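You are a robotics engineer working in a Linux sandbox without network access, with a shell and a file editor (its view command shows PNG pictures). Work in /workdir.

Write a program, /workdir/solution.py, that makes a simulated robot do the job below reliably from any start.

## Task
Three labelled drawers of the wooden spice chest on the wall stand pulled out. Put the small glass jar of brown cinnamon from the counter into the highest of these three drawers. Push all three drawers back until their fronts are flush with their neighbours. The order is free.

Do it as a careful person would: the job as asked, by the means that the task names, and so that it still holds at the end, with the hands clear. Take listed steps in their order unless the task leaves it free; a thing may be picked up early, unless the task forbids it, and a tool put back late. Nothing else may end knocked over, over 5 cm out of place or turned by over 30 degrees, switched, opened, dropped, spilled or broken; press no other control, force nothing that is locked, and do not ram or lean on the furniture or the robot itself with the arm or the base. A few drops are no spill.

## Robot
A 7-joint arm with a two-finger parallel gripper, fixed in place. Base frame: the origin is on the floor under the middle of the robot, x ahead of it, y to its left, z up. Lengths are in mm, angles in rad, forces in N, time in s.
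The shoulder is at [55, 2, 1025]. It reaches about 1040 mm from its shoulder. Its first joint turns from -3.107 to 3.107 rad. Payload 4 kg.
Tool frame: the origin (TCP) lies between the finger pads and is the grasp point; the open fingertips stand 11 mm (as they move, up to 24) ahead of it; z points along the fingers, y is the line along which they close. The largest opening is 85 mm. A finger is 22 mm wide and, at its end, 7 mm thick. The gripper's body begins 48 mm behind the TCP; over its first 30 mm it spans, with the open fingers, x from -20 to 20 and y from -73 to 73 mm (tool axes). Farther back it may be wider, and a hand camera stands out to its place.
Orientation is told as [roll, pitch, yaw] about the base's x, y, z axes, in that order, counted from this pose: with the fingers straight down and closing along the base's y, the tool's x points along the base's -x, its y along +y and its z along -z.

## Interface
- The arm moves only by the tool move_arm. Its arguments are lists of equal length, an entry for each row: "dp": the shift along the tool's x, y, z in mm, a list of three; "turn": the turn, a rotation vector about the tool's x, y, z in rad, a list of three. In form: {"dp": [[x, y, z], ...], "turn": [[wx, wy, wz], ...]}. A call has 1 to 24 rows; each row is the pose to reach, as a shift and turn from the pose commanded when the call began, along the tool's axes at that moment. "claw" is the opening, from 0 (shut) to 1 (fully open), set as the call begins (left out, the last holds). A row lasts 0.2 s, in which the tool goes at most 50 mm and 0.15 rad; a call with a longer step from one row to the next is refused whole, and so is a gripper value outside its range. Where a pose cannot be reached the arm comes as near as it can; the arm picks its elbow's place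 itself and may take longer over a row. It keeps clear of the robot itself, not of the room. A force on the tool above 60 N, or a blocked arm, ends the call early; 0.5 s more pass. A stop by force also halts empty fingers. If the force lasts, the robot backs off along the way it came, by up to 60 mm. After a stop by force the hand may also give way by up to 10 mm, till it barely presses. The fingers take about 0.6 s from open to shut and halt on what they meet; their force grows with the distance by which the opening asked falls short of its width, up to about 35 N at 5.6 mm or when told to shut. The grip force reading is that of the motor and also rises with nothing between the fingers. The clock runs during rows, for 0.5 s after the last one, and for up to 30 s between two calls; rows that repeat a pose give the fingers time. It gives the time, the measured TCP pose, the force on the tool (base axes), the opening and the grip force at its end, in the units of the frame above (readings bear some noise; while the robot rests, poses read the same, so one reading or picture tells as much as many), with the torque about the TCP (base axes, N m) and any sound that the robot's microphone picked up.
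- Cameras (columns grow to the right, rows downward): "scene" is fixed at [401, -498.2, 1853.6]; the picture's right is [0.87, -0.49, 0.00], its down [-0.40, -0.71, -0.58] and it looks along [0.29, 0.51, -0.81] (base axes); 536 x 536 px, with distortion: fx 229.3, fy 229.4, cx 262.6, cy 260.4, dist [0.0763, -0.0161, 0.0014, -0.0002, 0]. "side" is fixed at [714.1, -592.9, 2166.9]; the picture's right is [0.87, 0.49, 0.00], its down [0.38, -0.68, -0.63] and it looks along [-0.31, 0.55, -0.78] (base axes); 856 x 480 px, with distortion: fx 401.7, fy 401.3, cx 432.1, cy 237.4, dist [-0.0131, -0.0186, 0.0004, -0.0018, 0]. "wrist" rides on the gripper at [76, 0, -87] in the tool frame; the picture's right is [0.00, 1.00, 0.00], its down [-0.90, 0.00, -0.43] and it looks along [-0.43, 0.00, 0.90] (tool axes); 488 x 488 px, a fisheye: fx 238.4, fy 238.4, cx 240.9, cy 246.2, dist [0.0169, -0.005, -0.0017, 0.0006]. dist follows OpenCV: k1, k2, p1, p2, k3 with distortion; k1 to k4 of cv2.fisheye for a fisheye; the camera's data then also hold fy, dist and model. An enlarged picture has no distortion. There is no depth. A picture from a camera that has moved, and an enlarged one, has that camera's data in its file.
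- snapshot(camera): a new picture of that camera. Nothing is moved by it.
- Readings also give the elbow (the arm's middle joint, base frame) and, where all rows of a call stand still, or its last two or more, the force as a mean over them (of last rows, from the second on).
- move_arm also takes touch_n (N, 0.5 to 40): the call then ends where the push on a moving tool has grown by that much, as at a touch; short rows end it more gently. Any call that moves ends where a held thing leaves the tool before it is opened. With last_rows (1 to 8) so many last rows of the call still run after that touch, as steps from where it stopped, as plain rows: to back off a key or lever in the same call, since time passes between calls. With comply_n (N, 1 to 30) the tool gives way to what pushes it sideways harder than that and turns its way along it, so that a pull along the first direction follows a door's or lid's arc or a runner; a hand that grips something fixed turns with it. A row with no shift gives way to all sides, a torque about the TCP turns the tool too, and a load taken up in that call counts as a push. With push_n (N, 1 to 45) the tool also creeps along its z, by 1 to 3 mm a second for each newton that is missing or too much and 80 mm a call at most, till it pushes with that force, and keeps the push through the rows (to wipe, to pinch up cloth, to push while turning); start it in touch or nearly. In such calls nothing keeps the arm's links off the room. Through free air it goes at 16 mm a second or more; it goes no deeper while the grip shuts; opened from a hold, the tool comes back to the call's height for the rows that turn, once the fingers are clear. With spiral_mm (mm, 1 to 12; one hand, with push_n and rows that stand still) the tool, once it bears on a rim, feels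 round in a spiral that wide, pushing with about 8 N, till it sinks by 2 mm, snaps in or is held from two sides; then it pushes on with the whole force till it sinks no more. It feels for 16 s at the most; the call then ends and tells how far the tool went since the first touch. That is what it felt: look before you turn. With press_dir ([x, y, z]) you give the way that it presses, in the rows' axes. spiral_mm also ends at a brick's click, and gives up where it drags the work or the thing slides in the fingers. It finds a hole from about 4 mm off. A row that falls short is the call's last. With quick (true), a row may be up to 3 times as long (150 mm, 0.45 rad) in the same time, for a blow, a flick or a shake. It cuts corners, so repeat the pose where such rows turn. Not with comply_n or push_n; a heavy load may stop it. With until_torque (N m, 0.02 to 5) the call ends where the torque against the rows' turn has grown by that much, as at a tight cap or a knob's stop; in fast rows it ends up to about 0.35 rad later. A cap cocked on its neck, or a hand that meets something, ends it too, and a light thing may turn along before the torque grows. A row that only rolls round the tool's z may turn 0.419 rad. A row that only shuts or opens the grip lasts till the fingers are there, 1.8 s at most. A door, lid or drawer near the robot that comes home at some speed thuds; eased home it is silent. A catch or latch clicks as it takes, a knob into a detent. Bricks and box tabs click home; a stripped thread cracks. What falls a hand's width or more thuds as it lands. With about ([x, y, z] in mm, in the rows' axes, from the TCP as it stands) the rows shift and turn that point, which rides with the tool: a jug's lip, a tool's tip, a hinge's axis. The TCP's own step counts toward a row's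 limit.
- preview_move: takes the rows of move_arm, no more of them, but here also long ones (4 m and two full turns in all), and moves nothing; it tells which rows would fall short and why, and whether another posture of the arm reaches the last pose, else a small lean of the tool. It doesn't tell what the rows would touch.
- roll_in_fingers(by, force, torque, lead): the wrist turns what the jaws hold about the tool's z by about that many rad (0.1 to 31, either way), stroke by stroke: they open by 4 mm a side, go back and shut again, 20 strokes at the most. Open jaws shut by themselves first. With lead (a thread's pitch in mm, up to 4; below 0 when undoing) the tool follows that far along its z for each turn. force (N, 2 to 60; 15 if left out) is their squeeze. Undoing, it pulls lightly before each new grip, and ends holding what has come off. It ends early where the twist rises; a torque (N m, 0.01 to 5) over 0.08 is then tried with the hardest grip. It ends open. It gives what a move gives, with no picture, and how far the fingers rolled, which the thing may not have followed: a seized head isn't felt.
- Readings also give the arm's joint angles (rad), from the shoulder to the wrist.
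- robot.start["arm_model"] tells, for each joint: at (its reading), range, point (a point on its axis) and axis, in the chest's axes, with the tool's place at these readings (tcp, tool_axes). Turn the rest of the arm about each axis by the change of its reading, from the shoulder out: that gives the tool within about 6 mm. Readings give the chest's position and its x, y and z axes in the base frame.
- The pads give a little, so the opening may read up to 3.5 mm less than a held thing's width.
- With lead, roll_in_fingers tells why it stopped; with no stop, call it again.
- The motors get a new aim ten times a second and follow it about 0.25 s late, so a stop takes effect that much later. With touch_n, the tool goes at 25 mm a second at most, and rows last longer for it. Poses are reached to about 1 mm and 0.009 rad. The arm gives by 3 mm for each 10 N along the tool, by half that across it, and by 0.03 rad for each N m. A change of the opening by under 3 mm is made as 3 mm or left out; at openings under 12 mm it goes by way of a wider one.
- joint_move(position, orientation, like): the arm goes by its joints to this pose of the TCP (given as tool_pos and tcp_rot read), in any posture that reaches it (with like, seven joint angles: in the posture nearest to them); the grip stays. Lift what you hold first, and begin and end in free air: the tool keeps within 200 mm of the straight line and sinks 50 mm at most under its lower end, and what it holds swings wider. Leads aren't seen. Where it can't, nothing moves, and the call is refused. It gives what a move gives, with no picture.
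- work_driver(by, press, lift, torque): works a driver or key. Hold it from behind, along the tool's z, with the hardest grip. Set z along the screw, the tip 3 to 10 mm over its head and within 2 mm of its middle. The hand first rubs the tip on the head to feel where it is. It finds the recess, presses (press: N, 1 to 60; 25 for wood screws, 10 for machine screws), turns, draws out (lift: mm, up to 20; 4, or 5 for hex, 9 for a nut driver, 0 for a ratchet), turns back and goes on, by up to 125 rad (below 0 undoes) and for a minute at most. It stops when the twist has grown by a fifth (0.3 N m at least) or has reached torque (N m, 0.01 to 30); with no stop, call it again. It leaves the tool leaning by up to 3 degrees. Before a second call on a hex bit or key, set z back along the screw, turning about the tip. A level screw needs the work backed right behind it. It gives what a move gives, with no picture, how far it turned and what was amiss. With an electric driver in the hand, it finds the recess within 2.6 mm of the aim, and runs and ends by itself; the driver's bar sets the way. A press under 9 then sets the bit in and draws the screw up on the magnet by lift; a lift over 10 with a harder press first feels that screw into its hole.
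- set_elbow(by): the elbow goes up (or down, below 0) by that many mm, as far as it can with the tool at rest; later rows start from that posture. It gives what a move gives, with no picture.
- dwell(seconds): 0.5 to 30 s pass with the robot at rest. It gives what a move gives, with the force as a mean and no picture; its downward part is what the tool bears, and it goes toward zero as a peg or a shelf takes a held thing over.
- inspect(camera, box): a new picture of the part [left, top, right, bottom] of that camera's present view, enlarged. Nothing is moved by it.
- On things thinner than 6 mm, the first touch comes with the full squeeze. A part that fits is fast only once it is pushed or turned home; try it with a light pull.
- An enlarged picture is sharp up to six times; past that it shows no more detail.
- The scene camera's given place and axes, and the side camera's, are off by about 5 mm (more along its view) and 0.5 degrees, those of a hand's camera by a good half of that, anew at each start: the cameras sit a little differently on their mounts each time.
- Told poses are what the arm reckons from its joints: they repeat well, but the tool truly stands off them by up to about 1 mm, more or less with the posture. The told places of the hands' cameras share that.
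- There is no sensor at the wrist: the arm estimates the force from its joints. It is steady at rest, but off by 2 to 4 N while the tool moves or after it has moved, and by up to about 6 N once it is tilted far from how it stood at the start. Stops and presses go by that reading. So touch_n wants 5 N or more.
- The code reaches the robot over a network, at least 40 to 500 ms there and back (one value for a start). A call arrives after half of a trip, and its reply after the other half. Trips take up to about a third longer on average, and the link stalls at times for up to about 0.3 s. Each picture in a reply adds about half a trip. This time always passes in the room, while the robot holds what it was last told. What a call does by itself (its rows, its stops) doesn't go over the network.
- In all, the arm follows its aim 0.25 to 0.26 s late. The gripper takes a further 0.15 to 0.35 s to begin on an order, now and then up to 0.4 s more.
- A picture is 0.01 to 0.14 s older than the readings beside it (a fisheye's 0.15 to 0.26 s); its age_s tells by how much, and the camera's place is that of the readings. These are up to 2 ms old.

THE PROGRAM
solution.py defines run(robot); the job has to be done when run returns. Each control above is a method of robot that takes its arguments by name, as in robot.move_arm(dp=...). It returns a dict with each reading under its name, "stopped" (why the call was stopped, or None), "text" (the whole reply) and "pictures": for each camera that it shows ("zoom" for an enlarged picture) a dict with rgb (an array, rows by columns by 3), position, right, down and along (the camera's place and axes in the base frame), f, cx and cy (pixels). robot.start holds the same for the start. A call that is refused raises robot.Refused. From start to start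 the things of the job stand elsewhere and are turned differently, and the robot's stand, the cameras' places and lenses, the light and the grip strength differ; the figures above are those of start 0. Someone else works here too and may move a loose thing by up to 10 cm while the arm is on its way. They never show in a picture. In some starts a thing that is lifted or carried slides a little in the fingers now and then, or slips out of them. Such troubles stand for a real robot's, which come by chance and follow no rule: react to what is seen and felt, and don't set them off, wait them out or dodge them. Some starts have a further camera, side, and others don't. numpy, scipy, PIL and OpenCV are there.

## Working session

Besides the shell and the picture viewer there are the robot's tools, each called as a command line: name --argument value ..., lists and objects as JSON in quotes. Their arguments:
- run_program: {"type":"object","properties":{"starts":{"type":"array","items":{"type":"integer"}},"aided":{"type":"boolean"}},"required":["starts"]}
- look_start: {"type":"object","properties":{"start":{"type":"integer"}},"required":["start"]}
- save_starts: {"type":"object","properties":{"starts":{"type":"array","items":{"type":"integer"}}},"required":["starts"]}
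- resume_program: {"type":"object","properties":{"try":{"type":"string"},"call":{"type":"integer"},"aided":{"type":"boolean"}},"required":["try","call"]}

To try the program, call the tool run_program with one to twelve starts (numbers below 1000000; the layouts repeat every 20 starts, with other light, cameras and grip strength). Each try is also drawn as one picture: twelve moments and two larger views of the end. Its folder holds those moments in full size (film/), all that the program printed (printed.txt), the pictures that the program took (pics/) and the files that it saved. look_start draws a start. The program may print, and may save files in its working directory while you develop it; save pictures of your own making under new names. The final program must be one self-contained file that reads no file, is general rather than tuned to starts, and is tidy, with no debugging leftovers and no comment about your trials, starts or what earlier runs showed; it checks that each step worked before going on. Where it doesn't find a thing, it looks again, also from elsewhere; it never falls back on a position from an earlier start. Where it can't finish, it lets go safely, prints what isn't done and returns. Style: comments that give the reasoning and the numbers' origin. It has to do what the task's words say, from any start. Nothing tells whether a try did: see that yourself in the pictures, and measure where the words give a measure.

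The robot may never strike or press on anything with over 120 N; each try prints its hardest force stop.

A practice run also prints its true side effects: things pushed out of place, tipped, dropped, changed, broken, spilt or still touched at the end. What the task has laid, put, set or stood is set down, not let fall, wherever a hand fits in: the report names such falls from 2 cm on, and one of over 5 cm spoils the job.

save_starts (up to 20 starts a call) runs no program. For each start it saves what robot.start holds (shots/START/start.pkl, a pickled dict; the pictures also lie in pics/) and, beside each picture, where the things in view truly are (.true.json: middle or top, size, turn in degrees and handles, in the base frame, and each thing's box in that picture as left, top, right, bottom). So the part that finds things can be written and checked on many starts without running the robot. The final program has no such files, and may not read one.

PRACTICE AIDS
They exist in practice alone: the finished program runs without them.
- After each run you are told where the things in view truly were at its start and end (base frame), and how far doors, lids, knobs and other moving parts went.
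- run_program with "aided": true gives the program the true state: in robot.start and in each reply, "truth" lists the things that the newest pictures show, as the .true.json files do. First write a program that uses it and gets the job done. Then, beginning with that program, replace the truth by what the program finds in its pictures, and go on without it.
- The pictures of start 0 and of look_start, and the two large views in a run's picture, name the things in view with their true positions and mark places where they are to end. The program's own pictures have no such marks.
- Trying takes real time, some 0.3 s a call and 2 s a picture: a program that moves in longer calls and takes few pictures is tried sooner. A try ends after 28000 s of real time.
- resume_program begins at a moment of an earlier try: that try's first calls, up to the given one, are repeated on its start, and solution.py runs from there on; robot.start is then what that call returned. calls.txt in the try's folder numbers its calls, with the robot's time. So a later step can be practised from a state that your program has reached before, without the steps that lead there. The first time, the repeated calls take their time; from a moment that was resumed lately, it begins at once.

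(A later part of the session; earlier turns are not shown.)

```bash
cd /workdir; python3 -c "
import pickle, json
import numpy as np
from PIL import Image
for i in range(20):
    s=pickle.load(open(f'shots/{i}/start.pkl','rb'))
    print(i, s['tool_pos'], s['tcp_rot'], {c:(p['rgb'].shape[:2],round(p['f']),p['position']) for c,p in s['pictures'].items()})
    seen={}
    for c in ['scene','side','wrist']:
        t=json.load(open(f'shots/{i}/pics/000_{c}.true.json'))
        for o in (t if isinstance(t,list) else t.get('things',t)):
            seen.setdefault(o['name'],o)
    for k,o in seen.items(): print('    ',{a:b for a,b in o.items() if a!='box'})
"
```

```text
0 [373.7, -3.5, 1129.2] [0.0, 0.0, 0.002] {'scene': ((536, 536), 229, array([ 401. , -498.2, 1853.6])), 'wrist': ((488, 488), 238, array([ 297.1,   -4.3, 1215.4])), 'side': ((480, 856), 402, array([ 714.1, -592.9, 2166.9]))}
     {'name': 'cinnamon jar', 'centre': [449.0, -414.0, 909.0], 'size': [50.0, 48.0, 84.0], 'yaw': 128.0, 'tilt': 0, 'foot_top_z': [867.0, 951.0]}
     {'name': 'cinnamon drawer', 'centre': [450.0, 485.0, 1290.0], 'handles': [[394.0, 429.0, 1296.0]], 'moves': 'slides', 'axis': [-0.71, -0.71, 0.0], 'now': 120.0, 'shut_open': [0.0, 125.0]}
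     {'name': 'sugar drawer', 'centre': [690.0, 301.0, 1182.0], 'handles': [[634.0, 245.0, 1188.0]], 'moves': 'slides', 'axis': [-0.71, -0.71, 0.0], 'now': 80.0, 'shut_open': [0.0, 125.0]}
     {'name': 'walnut drawer', 'centre': [570.0, 393.0, 1074.0], 'handles': [[514.0, 337.0, 1080.0]], 'moves': 'slides', 'axis': [-0.71, -0.71, 0.0], 'now': 100.0, 'shut_open': [0.0, 125.0]}
     {'name': 'walnut', 'centre': [584.0, 386.0, 1062.0], 'size': [38.0, 32.0, 31.0], 'yaw': -43.0, 'tilt': 0, 'foot_top_z': [1047.0, 1078.0]}
1 [324.3, -174.1, 1129.1] [0.0, 0.0, 0.0] {'scene': ((536, 536), 254, array([ 399.2, -498.2, 1853.5])), 'wrist': ((488, 488), 238, array([ 247. , -174.4, 1215.4])), 'side': ((480, 856), 647, array([  21.4,   39.1, 2341.3]))}
     {'name': 'cinnamon jar', 'centre': [-14.0, -518.0, 909.0], 'size': [50.0, 48.0, 84.0], 'yaw': -110.0, 'tilt': 0, 'foot_top_z': [867.0, 951.0]}
     {'name': 'cinnamon drawer', 'centre': [411.0, 175.0, 1290.0], 'handles': [[332.0, 175.0, 1296.0]], 'moves': 'slides', 'axis': [-1.0, 0.0, 0.0], 'now': 120.0, 'shut_open': [0.0, 125.0]}
     {'name': 'sugar drawer', 'centre': [451.0, -125.0, 1182.0], 'handles': [[372.0, -125.0, 1188.0]], 'moves': 'slides', 'axis': [-1.0, 0.0, 0.0], 'now': 80.0, 'shut_open': [0.0, 125.0]}
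     {'name': 'walnut drawer', 'centre': [431.0, 25.0, 1074.0], 'handles': [[352.0, 25.0, 1080.0]], 'moves': 'slides', 'axis': [-1.0, 0.0, 0.0], 'now': 100.0, 'shut_open': [0.0, 125.0]}
     {'name': 'sugar cube', 'centre': [454.0, -103.0, 1161.0], 'size': [16.0, 16.0, 12.0], 'yaw': -84.0, 'tilt': 0, 'foot_top_z': [1155.0, 1167.0]}
     {'name': 'bay leaf drawer', 'centre': [531.0, -125.0, 1074.0], 'handles': [[452.0, -125.0, 1080.0]], 'moves': 'slides', 'axis': [-1.0, 0.0, 0.0], 'now': 0.0, 'shut_open': [0.0, 125.0]}
     {'name': 'walnut', 'centre': [436.0, 10.0, 1062.0], 'size': [38.0, 32.0, 31.0], 'yaw': -88.0, 'tilt': 0, 'foot_top_z': [1047.0, 1078.0]}
     {'name': 'tea drawer', 'centre': [531.0, -275.0, 1182.0], 'handles': [[452.0, -275.0, 1188.0]], 'moves': 'slides', 'axis': [-1.0, 0.0, 0.0], 'now': -0.0, 'shut_open': [0.0, 125.0]}
     {'name': 'clove drawer', 'centre': [531.0, -275.0, 1074.0], 'handles': [[452.0, -275.0, 1080.0]], 'moves': 'slides', 'axis': [-1.0, 0.0, 0.0], 'now': 0.0, 'shut_open': [0.0, 125.0]}
     {'name': 'mahlab drawer', 'centre': [531.0, -125.0, 1290.0], 'handles': [[452.0, -125.0, 1296.0]], 'moves': 'slides', 'axis': [-1.0, 0.0, 0.0], 'now': 0.0, 'shut_open': [0.0, 125.0]}
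     {'name': 'soap drawer', 'centre': [531.0, -275.0, 1290.0], 'handles': [[452.0, -275.0, 1296.0]], 'moves': 'slides', 'axis': [-1.0, 0.0, 0.0], 'now': 0.0, 'shut_open': [0.0, 125.0]}
2 [490.0, -91.6, 1129.2] [0.0, 0.0, 0.0] {'scene': ((536, 536), 253, array([ 400.5, -497.9, 1853.7])), 'wrist': ((488, 488), 238, array([ 413.1,  -92. , 1215.7])), 'side': ((480, 856), 606, array([-262.5,  367.8, 2237. ]))}
     {'name': 'cinnamon jar', 'centre': [483.0, -357.0, 909.0], 'size': [50.0, 48.0, 84.0], 'yaw': 166.0, 'tilt': 0, 'foot_top_z': [867.0, 951.0]}
     {'name': 'cinnamon drawer', 'centre': [308.0, 626.0, 1290.0], 'handles': [[252.0, 571.0, 1296.0]], 'moves': 'slides', 'axis': [-0.71, -0.71, 0.0], 'now': 120.0, 'shut_open': [0.0, 125.0]}
     {'name': 'sugar drawer', 'centre': [549.0, 443.0, 1182.0], 'handles': [[493.0, 387.0, 1188.0]], 'moves': 'slides', 'axis': [-0.71, -0.71, 0.0], 'now': 80.0, 'shut_open': [0.0, 125.0]}
     {'name': 'walnut drawer', 'centre': [428.0, 534.0, 1074.0], 'handles': [[373.0, 479.0, 1080.0]], 'moves': 'slides', 'axis': [-0.71, -0.71, 0.0], 'now': 100.0, 'shut_open': [0.0, 125.0]}
     {'name': 'flour bowl', 'centre': [670.0, -175.0, 894.0], 'size': [134.0, 136.0, 55.0], 'yaw': 135.0, 'tilt': 0, 'foot_top_z': [867.0, 922.0]}
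     {'name': 'chestnut', 'centre': [396.0, -339.0, 877.0], 'size': [34.0, 30.0, 21.0], 'yaw': 135.0, 'tilt': 0, 'foot_top_z': [867.0, 888.0]}
     {'name': 'dough mixer hook', 'centre': [870.0, 35.0, 970.0], 'moves': 'turns', 'axis': [0.0, 0.0, 1.0], 'pivot': [873.0, 32.0, 1037.0], 'now': 0.0, 'shut_open': [0.0, 360.0]}
     {'name': 'dough mixer head', 'centre': [923.0, -18.0, 1101.0], 'handles': [[810.0, 95.0, 1107.0]], 'moves': 'turns', 'axis': [0.71, 0.71, 0.0], 'pivot': [1018.0, -113.0, 1063.0], 'now': -0.0, 'shut_open': [0.0, 55.0]}
     {'name': 'mixer bowl', 'centre': [873.0, 32.0, 936.0], 'size': [196.0, 196.0, 79.0], 'yaw': 135.0, 'tilt': 0, 'foot_top_z': [897.0, 976.0]}
3 [396.9, -286.7, 1129.6] [-0.002, 0.0, 0.0] {'scene': ((536, 536), 259, array([  50.7,  647.7, 1693.9])), 'wrist': ((488, 488), 238, array([ 319.8, -287.2, 1215.5])), 'side': ((480, 856), 503, array([ 396.5, -405.3, 2324.8]))}
     {'name': 'cinnamon jar', 'centre': [21.0, -613.0, 909.0], 'size': [50.0, 48.0, 84.0], 'yaw': -66.0, 'tilt': 0, 'foot_top_z': [867.0, 951.0]}
     {'name': 'cinnamon drawer', 'centre': [461.0, 125.0, 1290.0], 'handles': [[382.0, 125.0, 1296.0]], 'moves': 'slides', 'axis': [-1.0, 0.0, 0.0], 'now': 120.0, 'shut_open': [0.0, 125.0]}
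     {'name': 'sugar drawer', 'centre': [501.0, -175.0, 1182.0], 'handles': [[422.0, -175.0, 1188.0]], 'moves': 'slides', 'axis': [-1.0, 0.0, 0.0], 'now': 80.0, 'shut_open': [0.0, 125.0]}
     {'name': 'walnut drawer', 'centre': [481.0, -25.0, 1074.0], 'handles': [[402.0, -25.0, 1080.0]], 'moves': 'slides', 'axis': [-1.0, 0.0, 0.0], 'now': 100.0, 'shut_open': [0.0, 125.0]}
     {'name': 'sugar cube', 'centre': [504.0, -153.0, 1161.0], 'size': [16.0, 16.0, 12.0], 'yaw': -84.0, 'tilt': 0, 'foot_top_z': [1155.0, 1167.0]}
     {'name': 'tea drawer', 'centre': [581.0, -325.0, 1182.0], 'handles': [[502.0, -325.0, 1188.0]], 'moves': 'slides', 'axis': [-1.0, 0.0, 0.0], 'now': -0.0, 'shut_open': [0.0, 125.0]}
     {'name': 'clove drawer', 'centre': [581.0, -325.0, 1074.0], 'handles': [[502.0, -325.0, 1080.0]], 'moves': 'slides', 'axis': [-1.0, 0.0, 0.0], 'now': 0.0, 'shut_open': [0.0, 125.0]}
     {'name': 'bay leaf drawer', 'centre': [581.0, -175.0, 1074.0], 'handles': [[502.0, -175.0, 1080.0]], 'moves': 'slides', 'axis': [-1.0, 0.0, 0.0], 'now': 0.0, 'shut_open': [0.0, 125.0]}
     {'name': 'soap drawer', 'centre': [581.0, -325.0, 1290.0], 'handles': [[502.0, -325.0, 1296.0]], 'moves': 'slides', 'axis': [-1.0, 0.0, 0.0], 'now': 0.0, 'shut_open': [0.0, 125.0]}
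     {'name': 'mahlab drawer', 'centre': [581.0, -175.0, 1290.0], 'handles': [[502.0, -175.0, 1296.0]], 'moves': 'slides', 'axis': [-1.0, 0.0, 0.0], 'now': 0.0, 'shut_open': [0.0, 125.0]}
     {'name': 'walnut', 'centre': [486.0, -40.0, 1062.0], 'size': [38.0, 32.0, 31.0], 'yaw': -88.0, 'tilt': 0, 'foot_top_z': [1047.0, 1078.0]}
     {'name': 'sage drawer', 'centre': [581.0, -25.0, 1182.0], 'handles': [[502.0, -25.0, 1188.0]], 'moves': 'slides', 'axis': [-1.0, 0.0, 0.0], 'now': 0.0, 'shut_open': [0.0, 125.0]}
4 [372.0, -39.0, 1129.5] [0.0, -0.002, 0.0] {'scene': ((536, 536), 233, array([ 221. ,  647.8, 1853.8])), 'wrist': ((488, 488), 238, array([ 296. ,  -39.2, 1215.8])), 'side': ((480, 856), 632, array([ -90.5,  438.4, 2154.5]))}
     {'name': 'cinnamon jar', 'centre': [32.0, -710.0, 909.0], 'size': [50.0, 48.0, 84.0], 'yaw': 51.0, 'tilt': 0, 'foot_top_z': [867.0, 951.0]}
     {'name': 'cinnamon drawer', 'centre': [511.0, 175.0, 1290.0], 'handles': [[432.0, 175.0, 1296.0]], 'moves': 'slides', 'axis': [-1.0, 0.0, 0.0], 'now': 120.0, 'shut_open': [0.0, 125.0]}
     {'name': 'sugar drawer', 'centre': [551.0, -125.0, 1182.0], 'handles': [[472.0, -125.0, 1188.0]], 'moves': 'slides', 'axis': [-1.0, 0.0, 0.0], 'now': 80.0, 'shut_open': [0.0, 125.0]}
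     {'name': 'walnut drawer', 'centre': [531.0, 25.0, 1074.0], 'handles': [[452.0, 25.0, 1080.0]], 'moves': 'slides', 'axis': [-1.0, 0.0, 0.0], 'now': 100.0, 'shut_open': [0.0, 125.0]}
     {'name': 'walnut', 'centre': [536.0, 10.0, 1062.0], 'size': [38.0, 32.0, 31.0], 'yaw': -88.0, 'tilt': 0, 'foot_top_z': [1047.0, 1078.0]}
     {'name': 'sugar cube', 'centre': [554.0, -103.0, 1161.0], 'size': [16.0, 16.0, 12.0], 'yaw': -84.0, 'tilt': 0, 'foot_top_z': [1155.0, 1167.0]}
     {'name': 'sage drawer', 'centre': [631.0, 25.0, 1182.0], 'handles': [[552.0, 25.0, 1188.0]], 'moves': 'slides', 'axis': [-1.0, 0.0, 0.0], 'now': 0.0, 'shut_open': [0.0, 125.0]}
     {'name': 'bay leaf drawer', 'centre': [631.0, -125.0, 1074.0], 'handles': [[552.0, -125.0, 1080.0]], 'moves': 'slides', 'axis': [-1.0, 0.0, 0.0], 'now': 0.0, 'shut_open': [0.0, 125.0]}
     {'name': 'aniseed drawer', 'centre': [631.0, 25.0, 1290.0], 'handles': [[552.0, 25.0, 1296.0]], 'moves': 'slides', 'axis': [-1.0, 0.0, 0.0], 'now': 0.0, 'shut_open': [0.0, 125.0]}
     {'name': 'mahlab drawer', 'centre': [631.0, -125.0, 1290.0], 'handles': [[552.0, -125.0, 1296.0]], 'moves': 'slides', 'axis': [-1.0, 0.0, 0.0], 'now': 0.0, 'shut_open': [0.0, 125.0]}
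     {'name': 'linden drawer', 'centre': [631.0, 175.0, 1182.0], 'handles': [[552.0, 175.0, 1188.0]], 'moves': 'slides', 'axis': [-1.0, 0.0, 0.0], 'now': 0.0, 'shut_open': [0.0, 125.0]}
     {'name': 'garlic drawer', 'centre': [631.0, 175.0, 1074.0], 'handles': [[552.0, 175.0, 1080.0]], 'moves': 'slides', 'axis': [-1.0, 0.0, 0.0], 'now': 0.0, 'shut_open': [0.0, 125.0]}
     {'name': 'tea drawer', 'centre': [631.0, -275.0, 1182.0], 'handles': [[552.0, -275.0, 1188.0]], 'moves': 'slides', 'axis': [-1.0, 0.0, 0.0], 'now': -0.0, 'shut_open': [0.0, 125.0]}
5 [405.6, -274.8, 1129.3] [0.0, 0.001, 0.0] {'scene': ((536, 536), 202, array([ 220.2,  648.3, 1853.4])), 'wrist': ((488, 488), 238, array([ 328.9, -275.4, 1215.7])), 'side': ((480, 856), 460, array([ 371.1, -310. , 2287.1]))}
     {'name': 'cinnamon jar', 'centre': [203.0, -529.0, 909.0], 'size': [50.0, 48.0, 84.0], 'yaw': 167.0, 'tilt': 0, 'foot_top_z': [867.0, 951.0]}
     {'name': 'cinnamon drawer', 'centre': [461.0, 125.0, 1290.0], 'handles': [[382.0, 125.0, 1296.0]], 'moves': 'slides', 'axis': [-1.0, 0.0, 0.0], 'now': 120.0, 'shut_open': [0.0, 125.0]}
     {'name': 'sugar drawer', 'centre': [501.0, -175.0, 1182.0], 'handles': [[422.0, -175.0, 1188.0]], 'moves': 'slides', 'axis': [-1.0, 0.0, 0.0], 'now': 80.0, 'shut_open': [0.0, 125.0]}
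     {'name': 'walnut drawer', 'centre': [481.0, -25.0, 1074.0], 'handles': [[402.0, -25.0, 1080.0]], 'moves': 'slides', 'axis': [-1.0, 0.0, 0.0], 'now': 100.0, 'shut_open': [0.0, 125.0]}
     {'name': 'sugar cube', 'centre': [504.0, -153.0, 1161.0], 'size': [16.0, 16.0, 12.0], 'yaw': -84.0, 'tilt': 0, 'foot_top_z': [1155.0, 1167.0]}
     {'name': 'tea drawer', 'centre': [581.0, -325.0, 1182.0], 'handles': [[502.0, -325.0, 1188.0]], 'moves': 'slides', 'axis': [-1.0, 0.0, 0.0], 'now': -0.0, 'shut_open': [0.0, 125.0]}
     {'name': 'clove drawer', 'centre': [581.0, -325.0, 1074.0], 'handles': [[502.0, -325.0, 1080.0]], 'moves': 'slides', 'axis': [-1.0, 0.0, 0.0], 'now': 0.0, 'shut_open': [0.0, 125.0]}
     {'name': 'bay leaf drawer', 'centre': [581.0, -175.0, 1074.0], 'handles': [[502.0, -175.0, 1080.0]], 'moves': 'slides', 'axis': [-1.0, 0.0, 0.0], 'now': 0.0, 'shut_open': [0.0, 125.0]}
     {'name': 'soap drawer', 'centre': [581.0, -325.0, 1290.0], 'handles': [[502.0, -325.0, 1296.0]], 'moves': 'slides', 'axis': [-1.0, 0.0, 0.0], 'now': 0.0, 'shut_open': [0.0, 125.0]}
     {'name': 'walnut', 'centre': [486.0, -40.0, 1062.0], 'size': [38.0, 32.0, 31.0], 'yaw': -88.0, 'tilt': 0, 'foot_top_z': [1047.0, 1078.0]}
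     {'name': 'mahlab drawer', 'centre': [581.0, -175.0, 1290.0], 'handles': [[502.0, -175.0, 1296.0]], 'moves': 'slides', 'axis': [-1.0, 0.0, 0.0], 'now': 0.0, 'shut_open': [0.0, 125.0]}
     {'name': 'sage drawer', 'centre': [581.0, -25.0, 1182.0], 'handles': [[502.0, -25.0, 1188.0]], 'moves': 'slides', 'axis': [-1.0, 0.0, 0.0], 'now': 0.0, 'shut_open': [0.0, 125.0]}
6 [373.4, -9.8, 1129.5] [0.002, 0.0, 0.003] {'scene': ((536, 536), 193, array([ 401. , -498.3, 1853.6])), 'wrist': ((488, 488), 238, array([ 297.2,  -11. , 1215.9])), 'side': ((480, 856), 647, array([-188.5,  287.9, 2143.2]))}
     {'name': 'cinnamon jar', 'centre': [617.0, -436.0, 909.0], 'size': [50.0, 48.0, 84.0], 'yaw': -56.0, 'tilt': 0, 'foot_top_z': [867.0, 951.0]}
     {'name': 'cinnamon drawer', 'centre': [450.0, 485.0, 1290.0], 'handles': [[394.0, 429.0, 1296.0]], 'moves': 'slides', 'axis': [-0.71, -0.71, 0.0], 'now': 120.0, 'shut_open': [0.0, 125.0]}
     {'name': 'sugar drawer', 'centre': [690.0, 301.0, 1182.0], 'handles': [[634.0, 245.0, 1188.0]], 'moves': 'slides', 'axis': [-0.71, -0.71, 0.0], 'now': 80.0, 'shut_open': [0.0, 125.0]}
     {'name': 'walnut drawer', 'centre': [570.0, 393.0, 1074.0], 'handles': [[514.0, 337.0, 1080.0]], 'moves': 'slides', 'axis': [-0.71, -0.71, 0.0], 'now': 100.0, 'shut_open': [0.0, 125.0]}
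     {'name': 'sugar cube', 'centre': [677.0, 319.0, 1161.0], 'size': [16.0, 16.0, 12.0], 'yaw': -39.0, 'tilt': 0, 'foot_top_z': [1155.0, 1167.0]}
7 [371.5, 29.4, 1129.8] [-0.002, -0.002, 0.005] {'scene': ((536, 536), 229, array([  52. ,  499.5, 1693.6])), 'wrist': ((488, 488), 238, array([ 295.2,   29.5, 1213.9])), 'side': ((480, 856), 429, array([ 806.5,   15.8, 2248.9]))}
     {'name': 'cinnamon jar', 'centre': [704.0, -104.0, 909.0], 'size': [50.0, 48.0, 84.0], 'yaw': 139.0, 'tilt': 0, 'foot_top_z': [867.0, 951.0]}
     {'name': 'cinnamon drawer', 'centre': [450.0, 556.0, 1290.0], 'handles': [[394.0, 500.0, 1296.0]], 'moves': 'slides', 'axis': [-0.71, -0.71, 0.0], 'now': 120.0, 'shut_open': [0.0, 125.0]}
     {'name': 'sugar drawer', 'centre': [690.0, 372.0, 1182.0], 'handles': [[634.0, 316.0, 1188.0]], 'moves': 'slides', 'axis': [-0.71, -0.71, 0.0], 'now': 80.0, 'shut_open': [0.0, 125.0]}
     {'name': 'walnut drawer', 'centre': [570.0, 464.0, 1074.0], 'handles': [[514.0, 408.0, 1080.0]], 'moves': 'slides', 'axis': [-0.71, -0.71, 0.0], 'now': 100.0, 'shut_open': [0.0, 125.0]}
8 [401.4, 270.7, 1129.4] [0.0, 0.0, 0.0] {'scene': ((536, 536), 197, array([  50.5, -498.6, 1853.3])), 'wrist': ((488, 488), 238, array([ 325.6,  269.9, 1215.6])), 'side': ((480, 856), 473, array([ 255.8, -316.3, 2289. ]))}
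     {'name': 'cinnamon jar', 'centre': [-13.0, -566.0, 909.0], 'size': [50.0, 48.0, 84.0], 'yaw': 160.0, 'tilt': 0, 'foot_top_z': [867.0, 951.0]}
     {'name': 'cinnamon drawer', 'centre': [411.0, 75.0, 1290.0], 'handles': [[332.0, 75.0, 1296.0]], 'moves': 'slides', 'axis': [-1.0, 0.0, 0.0], 'now': 120.0, 'shut_open': [0.0, 125.0]}
     {'name': 'sugar drawer', 'centre': [451.0, -225.0, 1182.0], 'handles': [[372.0, -225.0, 1188.0]], 'moves': 'slides', 'axis': [-1.0, 0.0, 0.0], 'now': 80.0, 'shut_open': [0.0, 125.0]}
< truncated lines 84-124 >
... 561.3, 2018.9]))}
     {'name': 'cinnamon jar', 'centre': [544.0, -395.0, 909.0], 'size': [50.0, 48.0, 84.0], 'yaw': -40.0, 'tilt': 0, 'foot_top_z': [867.0, 951.0]}
     {'name': 'cinnamon drawer', 'centre': [379.0, 556.0, 1290.0], 'handles': [[323.0, 500.0, 1296.0]], 'moves': 'slides', 'axis': [-0.71, -0.71, 0.0], 'now': 120.0, 'shut_open': [0.0, 125.0]}
     {'name': 'sugar drawer', 'centre': [619.0, 372.0, 1182.0], 'handles': [[564.0, 316.0, 1188.0]], 'moves': 'slides', 'axis': [-0.71, -0.71, 0.0], 'now': 80.0, 'shut_open': [0.0, 125.0]}
     {'name': 'walnut drawer', 'centre': [499.0, 464.0, 1074.0], 'handles': [[443.0, 408.0, 1080.0]], 'moves': 'slides', 'axis': [-0.71, -0.71, 0.0], 'now': 100.0, 'shut_open': [0.0, 125.0]}
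     {'name': 'walnut', 'centre': [513.0, 457.0, 1062.0], 'size': [38.0, 32.0, 31.0], 'yaw': -43.0, 'tilt': 0, 'foot_top_z': [1047.0, 1078.0]}
13 [492.3, -80.5, 1129.2] [0.0, 0.0, 0.0] {'scene': ((536, 536), 199, array([ 403.7, -493.1, 1683.6])), 'wrist': ((488, 488), 238, array([ 416. ,  -79.5, 1215.8])), 'side': ((480, 856), 436, array([ 693.8, -545.6, 2226.7]))}
     {'name': 'cinnamon jar', 'centre': [462.0, -565.0, 909.0], 'size': [50.0, 48.0, 84.0], 'yaw': 78.0, 'tilt': 0, 'foot_top_z': [867.0, 951.0]}
     {'name': 'cinnamon drawer', 'centre': [711.0, 75.0, 1290.0], 'handles': [[632.0, 75.0, 1296.0]], 'moves': 'slides', 'axis': [-1.0, 0.0, 0.0], 'now': 120.0, 'shut_open': [0.0, 125.0]}
     {'name': 'sugar drawer', 'centre': [751.0, -225.0, 1182.0], 'handles': [[672.0, -225.0, 1188.0]], 'moves': 'slides', 'axis': [-1.0, 0.0, 0.0], 'now': 80.0, 'shut_open': [0.0, 125.0]}
     {'name': 'walnut drawer', 'centre': [731.0, -75.0, 1074.0], 'handles': [[652.0, -75.0, 1080.0]], 'moves': 'slides', 'axis': [-1.0, 0.0, 0.0], 'now': 100.0, 'shut_open': [0.0, 125.0]}
     {'name': 'walnut', 'centre': [736.0, -90.0, 1062.0], 'size': [38.0, 32.0, 31.0], 'yaw': -88.0, 'tilt': 0, 'foot_top_z': [1047.0, 1078.0]}
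     {'name': 'sugar cube', 'centre': [756.0, -172.0, 1161.0], 'size': [16.0, 16.0, 12.0], 'yaw': -102.0, 'tilt': 0, 'foot_top_z': [1155.0, 1167.0]}
     {'name': 'sage drawer', 'centre': [831.0, -75.0, 1182.0], 'handles': [[752.0, -75.0, 1188.0]], 'moves': 'slides', 'axis': [-1.0, 0.0, 0.0], 'now': 0.0, 'shut_open': [0.0, 125.0]}
     {'name': 'bay leaf drawer', 'centre': [831.0, -225.0, 1074.0], 'handles': [[752.0, -225.0, 1080.0]], 'moves': 'slides', 'axis': [-1.0, 0.0, 0.0], 'now': 0.0, 'shut_open': [0.0, 125.0]}
     {'name': 'aniseed drawer', 'centre': [831.0, -75.0, 1290.0], 'handles': [[752.0, -75.0, 1296.0]], 'moves': 'slides', 'axis': [-1.0, 0.0, 0.0], 'now': 0.0, 'shut_open': [0.0, 125.0]}
     {'name': 'linden drawer', 'centre': [831.0, 75.0, 1182.0], 'handles': [[752.0, 75.0, 1188.0]], 'moves': 'slides', 'axis': [-1.0, 0.0, 0.0], 'now': 0.0, 'shut_open': [0.0, 125.0]}
     {'name': 'garlic drawer', 'centre': [831.0, 75.0, 1074.0], 'handles': [[752.0, 75.0, 1080.0]], 'moves': 'slides', 'axis': [-1.0, 0.0, 0.0], 'now': 0.0, 'shut_open': [0.0, 125.0]}
14 [373.3, -0.6, 1128.9] [0.0, 0.0, 0.002] {'scene': ((536, 536), 196, array([  51.6, -499.4, 1853.4])), 'wrist': ((488, 488), 238, array([ 297.5,   -0. , 1215.6])), 'side': ((480, 856), 602, array([ -19.2,  534.1, 2161.4]))}
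     {'name': 'cinnamon jar', 'centre': [57.0, -612.0, 909.0], 'size': [50.0, 48.0, 84.0], 'yaw': -43.0, 'tilt': 0, 'foot_top_z': [867.0, 951.0]}
     {'name': 'cinnamon drawer', 'centre': [661.0, 225.0, 1290.0], 'handles': [[582.0, 225.0, 1296.0]], 'moves': 'slides', 'axis': [-1.0, 0.0, 0.0], 'now': 120.0, 'shut_open': [0.0, 125.0]}
     {'name': 'sugar drawer', 'centre': [701.0, -75.0, 1182.0], 'handles': [[622.0, -75.0, 1188.0]], 'moves': 'slides', 'axis': [-1.0, 0.0, 0.0], 'now': 80.0, 'shut_open': [0.0, 125.0]}
     {'name': 'walnut drawer', 'centre': [681.0, 75.0, 1074.0], 'handles': [[602.0, 75.0, 1080.0]], 'moves': 'slides', 'axis': [-1.0, 0.0, 0.0], 'now': 100.0, 'shut_open': [0.0, 125.0]}
     {'name': 'walnut', 'centre': [686.0, 60.0, 1062.0], 'size': [38.0, 32.0, 31.0], 'yaw': -88.0, 'tilt': 0, 'foot_top_z': [1047.0, 1078.0]}
     {'name': 'sugar cube', 'centre': [704.0, -53.0, 1161.0], 'size': [16.0, 16.0, 12.0], 'yaw': -84.0, 'tilt': 0, 'foot_top_z': [1155.0, 1167.0]}
     {'name': 'bay leaf drawer', 'centre': [781.0, -75.0, 1074.0], 'handles': [[702.0, -75.0, 1080.0]], 'moves': 'slides', 'axis': [-1.0, 0.0, 0.0], 'now': 0.0, 'shut_open': [0.0, 125.0]}
     {'name': 'sage drawer', 'centre': [781.0, 75.0, 1182.0], 'handles': [[702.0, 75.0, 1188.0]], 'moves': 'slides', 'axis': [-1.0, 0.0, 0.0], 'now': 0.0, 'shut_open': [0.0, 125.0]}
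     {'name': 'mahlab drawer', 'centre': [781.0, -75.0, 1290.0], 'handles': [[702.0, -75.0, 1296.0]], 'moves': 'slides', 'axis': [-1.0, 0.0, 0.0], 'now': 0.0, 'shut_open': [0.0, 125.0]}
     {'name': 'aniseed drawer', 'centre': [781.0, 75.0, 1290.0], 'handles': [[702.0, 75.0, 1296.0]], 'moves': 'slides', 'axis': [-1.0, 0.0, 0.0], 'now': 0.0, 'shut_open': [0.0, 125.0]}
15 [371.4, -44.2, 1129.4] [0.0, -0.002, 0.0] {'scene': ((536, 536), 209, array([  51.1, -498.5, 1853.4])), 'wrist': ((488, 488), 238, array([ 296. ,  -44.3, 1215.6])), 'side': ((480, 856), 647, array([ 380.8,  152.2, 2336.1]))}
     {'name': 'cinnamon jar', 'centre': [91.0, -563.0, 909.0], 'size': [50.0, 48.0, 84.0], 'yaw': -7.0, 'tilt': 0, 'foot_top_z': [867.0, 951.0]}
     {'name': 'cinnamon drawer', 'centre': [661.0, 125.0, 1290.0], 'handles': [[582.0, 125.0, 1296.0]], 'moves': 'slides', 'axis': [-1.0, 0.0, 0.0], 'now': 120.0, 'shut_open': [0.0, 125.0]}
     {'name': 'sugar drawer', 'centre': [701.0, -175.0, 1182.0], 'handles': [[622.0, -175.0, 1188.0]], 'moves': 'slides', 'axis': [-1.0, 0.0, 0.0], 'now': 80.0, 'shut_open': [0.0, 125.0]}
     {'name': 'walnut drawer', 'centre': [681.0, -25.0, 1074.0], 'handles': [[602.0, -25.0, 1080.0]], 'moves': 'slides', 'axis': [-1.0, 0.0, 0.0], 'now': 100.0, 'shut_open': [0.0, 125.0]}
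     {'name': 'walnut', 'centre': [686.0, -40.0, 1062.0], 'size': [38.0, 32.0, 31.0], 'yaw': -88.0, 'tilt': 0, 'foot_top_z': [1047.0, 1078.0]}
     {'name': 'sugar cube', 'centre': [706.0, -122.0, 1161.0], 'size': [16.0, 16.0, 12.0], 'yaw': -102.0, 'tilt': 0, 'foot_top_z': [1155.0, 1167.0]}
     {'name': 'sage drawer', 'centre': [781.0, -25.0, 1182.0], 'handles': [[702.0, -25.0, 1188.0]], 'moves': 'slides', 'axis': [-1.0, 0.0, 0.0], 'now': 0.0, 'shut_open': [0.0, 125.0]}
     {'name': 'bay leaf drawer', 'centre': [781.0, -175.0, 1074.0], 'handles': [[702.0, -175.0, 1080.0]], 'moves': 'slides', 'axis': [-1.0, 0.0, 0.0], 'now': 0.0, 'shut_open': [0.0, 125.0]}
     {'name': 'aniseed drawer', 'centre': [781.0, -25.0, 1290.0], 'handles': [[702.0, -25.0, 1296.0]], 'moves': 'slides', 'axis': [-1.0, 0.0, 0.0], 'now': 0.0, 'shut_open': [0.0, 125.0]}
     {'name': 'linden drawer', 'centre': [781.0, 125.0, 1182.0], 'handles': [[702.0, 125.0, 1188.0]], 'moves': 'slides', 'axis': [-1.0, 0.0, 0.0], 'now': 0.0, 'shut_open': [0.0, 125.0]}
16 [393.7, 279.7, 1129.7] [0.0, 0.0, -0.002] {'scene': ((536, 536), 198, array([  51.6, -649. , 1853.4])), 'wrist': ((488, 488), 238, array([ 317.7,  280.4, 1216. ])), 'side': ((480, 856), 368, array([-167.9, -458.9, 2292.3]))}
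     {'name': 'cinnamon jar', 'centre': [17.0, -700.0, 909.0], 'size': [50.0, 48.0, 84.0], 'yaw': -69.0, 'tilt': 0, 'foot_top_z': [867.0, 951.0]}
     {'name': 'cinnamon drawer', 'centre': [511.0, 75.0, 1290.0], 'handles': [[432.0, 75.0, 1296.0]], 'moves': 'slides', 'axis': [-1.0, 0.0, 0.0], 'now': 120.0, 'shut_open': [0.0, 125.0]}
     {'name': 'sugar drawer', 'centre': [551.0, -225.0, 1182.0], 'handles': [[472.0, -225.0, 1188.0]], 'moves': 'slides', 'axis': [-1.0, 0.0, 0.0], 'now': 80.0, 'shut_open': [0.0, 125.0]}
     {'name': 'walnut drawer', 'centre': [531.0, -75.0, 1074.0], 'handles': [[452.0, -75.0, 1080.0]], 'moves': 'slides', 'axis': [-1.0, 0.0, 0.0], 'now': 100.0, 'shut_open': [0.0, 125.0]}
     {'name': 'linden drawer', 'centre': [631.0, 75.0, 1182.0], 'handles': [[552.0, 75.0, 1188.0]], 'moves': 'slides', 'axis': [-1.0, 0.0, 0.0], 'now': 0.0, 'shut_open': [0.0, 125.0]}
     {'name': 'garlic drawer', 'centre': [631.0, 75.0, 1074.0], 'handles': [[552.0, 75.0, 1080.0]], 'moves': 'slides', 'axis': [-1.0, 0.0, 0.0], 'now': 0.0, 'shut_open': [0.0, 125.0]}
     {'name': 'walnut', 'centre': [537.0, -34.0, 1062.0], 'size': [38.0, 32.0, 31.0], 'yaw': -103.0, 'tilt': 0, 'foot_top_z': [1047.0, 1078.0]}
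     {'name': 'sage drawer', 'centre': [631.0, -75.0, 1182.0], 'handles': [[552.0, -75.0, 1188.0]], 'moves': 'slides', 'axis': [-1.0, 0.0, 0.0], 'now': 0.0, 'shut_open': [0.0, 125.0]}
17 [489.2, 87.8, 1129.7] [0.002, -0.002, 0.0] {'scene': ((536, 536), 221, array([  51.8, -649.3, 1853.5])), 'wrist': ((488, 488), 238, array([ 412. ,   87.1, 1215.8])), 'side': ((480, 856), 392, array([    4.3, -1000.1,  2088.2]))}
     {'name': 'cinnamon jar', 'centre': [68.0, -648.0, 909.0], 'size': [50.0, 48.0, 84.0], 'yaw': 112.0, 'tilt': 0, 'foot_top_z': [867.0, 951.0]}
     {'name': 'cinnamon drawer', 'centre': [661.0, 25.0, 1290.0], 'handles': [[582.0, 25.0, 1296.0]], 'moves': 'slides', 'axis': [-1.0, 0.0, 0.0], 'now': 120.0, 'shut_open': [0.0, 125.0]}
     {'name': 'sugar drawer', 'centre': [701.0, -275.0, 1182.0], 'handles': [[622.0, -275.0, 1188.0]], 'moves': 'slides', 'axis': [-1.0, 0.0, 0.0], 'now': 80.0, 'shut_open': [0.0, 125.0]}
     {'name': 'walnut drawer', 'centre': [681.0, -125.0, 1074.0], 'handles': [[602.0, -125.0, 1080.0]], 'moves': 'slides', 'axis': [-1.0, 0.0, 0.0], 'now': 100.0, 'shut_open': [0.0, 125.0]}
     {'name': 'walnut', 'centre': [687.0, -84.0, 1062.0], 'size': [38.0, 32.0, 31.0], 'yaw': -103.0, 'tilt': 0, 'foot_top_z': [1047.0, 1078.0]}
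     {'name': 'linden drawer', 'centre': [781.0, 25.0, 1182.0], 'handles': [[702.0, 25.0, 1188.0]], 'moves': 'slides', 'axis': [-1.0, 0.0, 0.0], 'now': 0.0, 'shut_open': [0.0, 125.0]}
     {'name': 'garlic drawer', 'centre': [781.0, 25.0, 1074.0], 'handles': [[702.0, 25.0, 1080.0]], 'moves': 'slides', 'axis': [-1.0, 0.0, 0.0], 'now': 0.0, 'shut_open': [0.0, 125.0]}
     {'name': 'sage drawer', 'centre': [781.0, -125.0, 1182.0], 'handles': [[702.0, -125.0, 1188.0]], 'moves': 'slides', 'axis': [-1.0, 0.0, 0.0], 'now': 0.0, 'shut_open': [0.0, 125.0]}
     {'name': 'aniseed drawer', 'centre': [781.0, -125.0, 1290.0], 'handles': [[702.0, -125.0, 1296.0]], 'moves': 'slides', 'axis': [-1.0, 0.0, 0.0], 'now': 0.0, 'shut_open': [0.0, 125.0]}
     {'name': 'sugar cube', 'centre': [736.0, -224.0, 1161.0], 'size': [16.0, 16.0, 12.0], 'yaw': -73.0, 'tilt': 0, 'foot_top_z': [1155.0, 1167.0]}
18 [384.2, 290.5, 1129.4] [0.0, 0.0, 0.0] {'scene': ((536, 536), 202, array([  51.7, -648.6, 1693.7])), 'wrist': ((488, 488), 238, array([ 308.8,  290.8, 1215.6])), 'side': ((480, 856), 418, array([ 382.8, -518.4, 2263.6]))}
     {'name': 'cinnamon jar', 'centre': [182.0, -621.0, 909.0], 'size': [50.0, 48.0, 84.0], 'yaw': -147.0, 'tilt': 0, 'foot_top_z': [867.0, 951.0]}
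     {'name': 'cinnamon drawer', 'centre': [511.0, 75.0, 1290.0], 'handles': [[432.0, 75.0, 1296.0]], 'moves': 'slides', 'axis': [-1.0, 0.0, 0.0], 'now': 120.0, 'shut_open': [0.0, 125.0]}
     {'name': 'sugar drawer', 'centre': [551.0, -225.0, 1182.0], 'handles': [[472.0, -225.0, 1188.0]], 'moves': 'slides', 'axis': [-1.0, 0.0, 0.0], 'now': 80.0, 'shut_open': [0.0, 125.0]}
     {'name': 'walnut drawer', 'centre': [531.0, -75.0, 1074.0], 'handles': [[452.0, -75.0, 1080.0]], 'moves': 'slides', 'axis': [-1.0, 0.0, 0.0], 'now': 100.0, 'shut_open': [0.0, 125.0]}
     {'name': 'linden drawer', 'centre': [631.0, 75.0, 1182.0], 'handles': [[552.0, 75.0, 1188.0]], 'moves': 'slides', 'axis': [-1.0, 0.0, 0.0], 'now': 0.0, 'shut_open': [0.0, 125.0]}
     {'name': 'garlic drawer', 'centre': [631.0, 75.0, 1074.0], 'handles': [[552.0, 75.0, 1080.0]], 'moves': 'slides', 'axis': [-1.0, 0.0, 0.0], 'now': 0.0, 'shut_open': [0.0, 125.0]}
     {'name': 'walnut', 'centre': [537.0, -34.0, 1062.0], 'size': [38.0, 32.0, 31.0], 'yaw': -103.0, 'tilt': 0, 'foot_top_z': [1047.0, 1078.0]}
     {'name': 'sage drawer', 'centre': [631.0, -75.0, 1182.0], 'handles': [[552.0, -75.0, 1188.0]], 'moves': 'slides', 'axis': [-1.0, 0.0, 0.0], 'now': 0.0, 'shut_open': [0.0, 125.0]}
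19 [372.7, -25.2, 1129.2] [0.0, 0.0, 0.0] {'scene': ((536, 536), 209, array([ 221.5,  497. , 1695.3])), 'wrist': ((488, 488), 238, array([ 295.7,  -25.6, 1215.6])), 'side': ((480, 856), 627, array([ 475.9,  390. , 2222. ]))}
     {'name': 'cinnamon jar', 'centre': [50.0, -600.0, 909.0], 'size': [50.0, 48.0, 84.0], 'yaw': 166.0, 'tilt': 0, 'foot_top_z': [867.0, 951.0]}
     {'name': 'cinnamon drawer', 'centre': [611.0, 175.0, 1290.0], 'handles': [[532.0, 175.0, 1296.0]], 'moves': 'slides', 'axis': [-1.0, 0.0, 0.0], 'now': 120.0, 'shut_open': [0.0, 125.0]}
     {'name': 'sugar drawer', 'centre': [651.0, -125.0, 1182.0], 'handles': [[572.0, -125.0, 1188.0]], 'moves': 'slides', 'axis': [-1.0, 0.0, 0.0], 'now': 80.0, 'shut_open': [0.0, 125.0]}
     {'name': 'walnut drawer', 'centre': [631.0, 25.0, 1074.0], 'handles': [[552.0, 25.0, 1080.0]], 'moves': 'slides', 'axis': [-1.0, 0.0, 0.0], 'now': 100.0, 'shut_open': [0.0, 125.0]}
     {'name': 'walnut', 'centre': [636.0, 10.0, 1062.0], 'size': [38.0, 32.0, 31.0], 'yaw': -88.0, 'tilt': 0, 'foot_top_z': [1047.0, 1078.0]}
     {'name': 'sugar cube', 'centre': [654.0, -103.0, 1161.0], 'size': [16.0, 16.0, 12.0], 'yaw': -84.0, 'tilt': 0, 'foot_top_z': [1155.0, 1167.0]}
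     {'name': 'sage drawer', 'centre': [731.0, 25.0, 1182.0], 'handles': [[652.0, 25.0, 1188.0]], 'moves': 'slides', 'axis': [-1.0, 0.0, 0.0], 'now': 0.0, 'shut_open': [0.0, 125.0]}
     {'name': 'bay leaf drawer', 'centre': [731.0, -125.0, 1074.0], 'handles': [[652.0, -125.0, 1080.0]], 'moves': 'slides', 'axis': [-1.0, 0.0, 0.0], 'now': 0.0, 'shut_open': [0.0, 125.0]}
     {'name': 'aniseed drawer', 'centre': [731.0, 25.0, 1290.0], 'handles': [[652.0, 25.0, 1296.0]], 'moves': 'slides', 'axis': [-1.0, 0.0, 0.0], 'now': 0.0, 'shut_open': [0.0, 125.0]}
     {'name': 'mahlab drawer', 'centre': [731.0, -125.0, 1290.0], 'handles': [[652.0, -125.0, 1296.0]], 'moves': 'slides', 'axis': [-1.0, 0.0, 0.0], 'now': 0.0, 'shut_open': [0.0, 125.0]}
     {'name': 'linden drawer', 'centre': [731.0, 175.0, 1182.0], 'handles': [[652.0, 175.0, 1188.0]], 'moves': 'slides', 'axis': [-1.0, 0.0, 0.0], 'now': 0.0, 'shut_open': [0.0, 125.0]}
     {'name': 'garlic drawer', 'centre': [731.0, 175.0, 1074.0], 'handles': [[652.0, 175.0, 1080.0]], 'moves': 'slides', 'axis': [-1.0, 0.0, 0.0], 'now': 0.0, 'shut_open': [0.0, 125.0]}
     {'name': 'tea drawer', 'centre': [731.0, -275.0, 1182.0], 'handles': [[652.0, -275.0, 1188.0]], 'moves': 'slides', 'axis': [-1.0, 0.0, 0.0], 'now': -0.0, 'shut_open': [0.0, 125.0]}
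     {'name': 'clove drawer', 'centre': [731.0, -275.0, 1074.0], 'handles': [[652.0, -275.0, 1080.0]], 'moves': 'slides', 'axis': [-1.0, 0.0, 0.0], 'now': 0.0, 'shut_open': [0.0, 125.0]}
```

```bash
cd /workdir; mkdir -p dev; python3 -c "
import pickle, json
import numpy as np
from PIL import Image
for i in range(20):
    s=pickle.load(open(f'shots/{i}/start.pkl','rb'))
    seen={}
    for c in ['scene','side','wrist']:
        t=json.load(open(f'shots/{i}/pics/000_{c}.true.json'))
        for o in t['things']:
            seen.setdefault(o['name'],o)
    print(i, s['tool_pos'], list(s['pictures']), 'jar',seen['cinnamon jar']['centre'],'drw',seen['cinnamon drawer']['handles'],seen['cinnamon drawer']['axis'], s['joint angles'])
for k in range(4):
    im=Image.new('RGB',(536*3,536*2))
    for j in range(5):
        i=k*5+j
        s=pickle.load(open(f'shots/{i}/start.pkl','rb'))
        im.paste(Image.fromarray(s['pictures']['scene']['rgb']),((j%3)*536,(j//3)*536))
    im.save(f'dev/scenes{k}.png')
"
```

```text
0 [373.7, -3.5, 1129.2] ['scene', 'wrist', 'side'] jar [449.0, -414.0, 909.0] drw [[394.0, 429.0, 1296.0]] [-0.71, -0.71, 0.0] [-1.997, -0.527, -1.21, 1.569, -0.499, 1.749, -2.4]
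1 [324.3, -174.1, 1129.1] ['scene', 'wrist', 'side'] jar [-14.0, -518.0, 909.0] drw [[332.0, 175.0, 1296.0]] [-1.0, 0.0, 0.0] [-0.499, 0.003, 0.089, 1.59, 0.0, 1.55, -2.553]
2 [490.0, -91.6, 1129.2] ['scene', 'wrist', 'side'] jar [483.0, -357.0, 909.0] drw [[252.0, 571.0, 1296.0]] [-0.71, -0.71, 0.0] [0.08, 0.311, 0.438, 1.241, -0.129, 1.618, -2.81]
3 [396.9, -286.7, 1129.6] ['scene', 'wrist', 'side'] jar [21.0, -613.0, 909.0] drw [[382.0, 125.0, 1296.0]] [-1.0, 0.0, 0.0] [-0.517, 0.309, 0.284, 1.229, -0.086, 1.614, -2.356]
4 [372.0, -39.0, 1129.5] ['scene', 'wrist', 'side'] jar [32.0, -710.0, 909.0] drw [[432.0, 175.0, 1296.0]] [-1.0, 0.0, 0.0] [-2.068, -0.459, -1.267, 1.567, -0.443, 1.705, -2.372]
5 [405.6, -274.8, 1129.3] ['scene', 'wrist', 'side'] jar [203.0, -529.0, 909.0] drw [[382.0, 125.0, 1296.0]] [-1.0, 0.0, 0.0] [-0.492, 0.309, 0.271, 1.229, -0.08, 1.616, -2.395]
6 [373.4, -9.8, 1129.5] ['scene', 'wrist', 'side'] jar [617.0, -436.0, 909.0] drw [[394.0, 429.0, 1296.0]] [-0.71, -0.71, 0.0] [-2.021, -0.529, -1.208, 1.569, -0.503, 1.754, -2.374]
7 [371.5, 29.4, 1129.8] ['scene', 'wrist', 'side'] jar [704.0, -104.0, 909.0] drw [[394.0, 500.0, 1296.0]] [-0.71, -0.71, 0.0] [2.063, -0.635, 1.117, 1.62, 0.583, 1.794, 2.253]
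8 [401.4, 270.7, 1129.4] ['scene', 'wrist', 'side'] jar [-13.0, -566.0, 909.0] drw [[332.0, 75.0, 1296.0]] [-1.0, 0.0, 0.0] [0.641, 0.295, -0.04, 1.241, 0.012, 1.606, 2.464]
9 [372.6, -31.7, 1129.4] ['scene', 'wrist', 'side'] jar [54.0, -680.0, 909.0] drw [[532.0, 175.0, 1296.0]] [-1.0, 0.0, 0.0] [-2.056, -0.48, -1.251, 1.567, -0.459, 1.717, -2.372]
10 [370.9, -47.2, 1129.4] ['scene', 'wrist', 'side'] jar [167.0, -612.0, 909.0] drw [[582.0, 125.0, 1296.0]] [-1.0, 0.0, 0.0] [-2.082, -0.438, -1.288, 1.567, -0.422, 1.691, -2.375]
11 [373.3, -14.6, 1129.2] ['scene', 'wrist', 'side'] jar [26.0, -469.0, 909.0] drw [[632.0, 175.0, 1296.0]] [-1.0, 0.0, 0.0] [1.477, -0.182, 1.325, 1.621, 0.176, 1.564, 2.983]
12 [370.9, 38.3, 1129.0] ['scene', 'wrist', 'side'] jar [544.0, -395.0, 909.0] drw [[323.0, 500.0, 1296.0]] [-0.71, -0.71, 0.0] [2.002, -0.536, 1.189, 1.621, 0.499, 1.717, 2.351]
13 [492.3, -80.5, 1129.2] ['scene', 'wrist', 'side'] jar [462.0, -565.0, 909.0] drw [[632.0, 75.0, 1296.0]] [-1.0, 0.0, 0.0] [0.003, 0.304, 0.284, 1.236, -0.084, 1.614, -2.878]
14 [373.3, -0.6, 1128.9] ['scene', 'wrist', 'side'] jar [57.0, -612.0, 909.0] drw [[582.0, 225.0, 1296.0]] [-1.0, 0.0, 0.0] [-1.969, -0.497, -1.236, 1.569, -0.473, 1.73, -2.445]
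15 [371.4, -44.2, 1129.4] ['scene', 'wrist', 'side'] jar [91.0, -563.0, 909.0] drw [[582.0, 125.0, 1296.0]] [-1.0, 0.0, 0.0] [-2.077, -0.445, -1.283, 1.567, -0.429, 1.696, -2.375]
16 [393.7, 279.7, 1129.7] ['scene', 'wrist', 'side'] jar [17.0, -700.0, 909.0] drw [[432.0, 75.0, 1296.0]] [-1.0, 0.0, 0.0] [0.606, 0.297, -0.131, 1.239, 0.038, 1.607, 2.412]
17 [489.2, 87.8, 1129.7] ['scene', 'wrist', 'side'] jar [68.0, -648.0, 909.0] drw [[582.0, 25.0, 1296.0]] [-1.0, 0.0, 0.0] [-0.349, 0.422, -0.909, 1.213, 0.33, 1.653, 2.655]
18 [384.2, 290.5, 1129.4] ['scene', 'wrist', 'side'] jar [182.0, -621.0, 909.0] drw [[432.0, 75.0, 1296.0]] [-1.0, 0.0, 0.0] [0.616, 0.3, -0.164, 1.239, 0.049, 1.607, 2.372]
19 [372.7, -25.2, 1129.2] ['scene', 'wrist', 'side'] jar [50.0, -600.0, 909.0] drw [[532.0, 175.0, 1296.0]] [-1.0, 0.0, 0.0] [-0.051, -0.002, 0.035, 1.595, 0.0, 1.55, -3.056]
```

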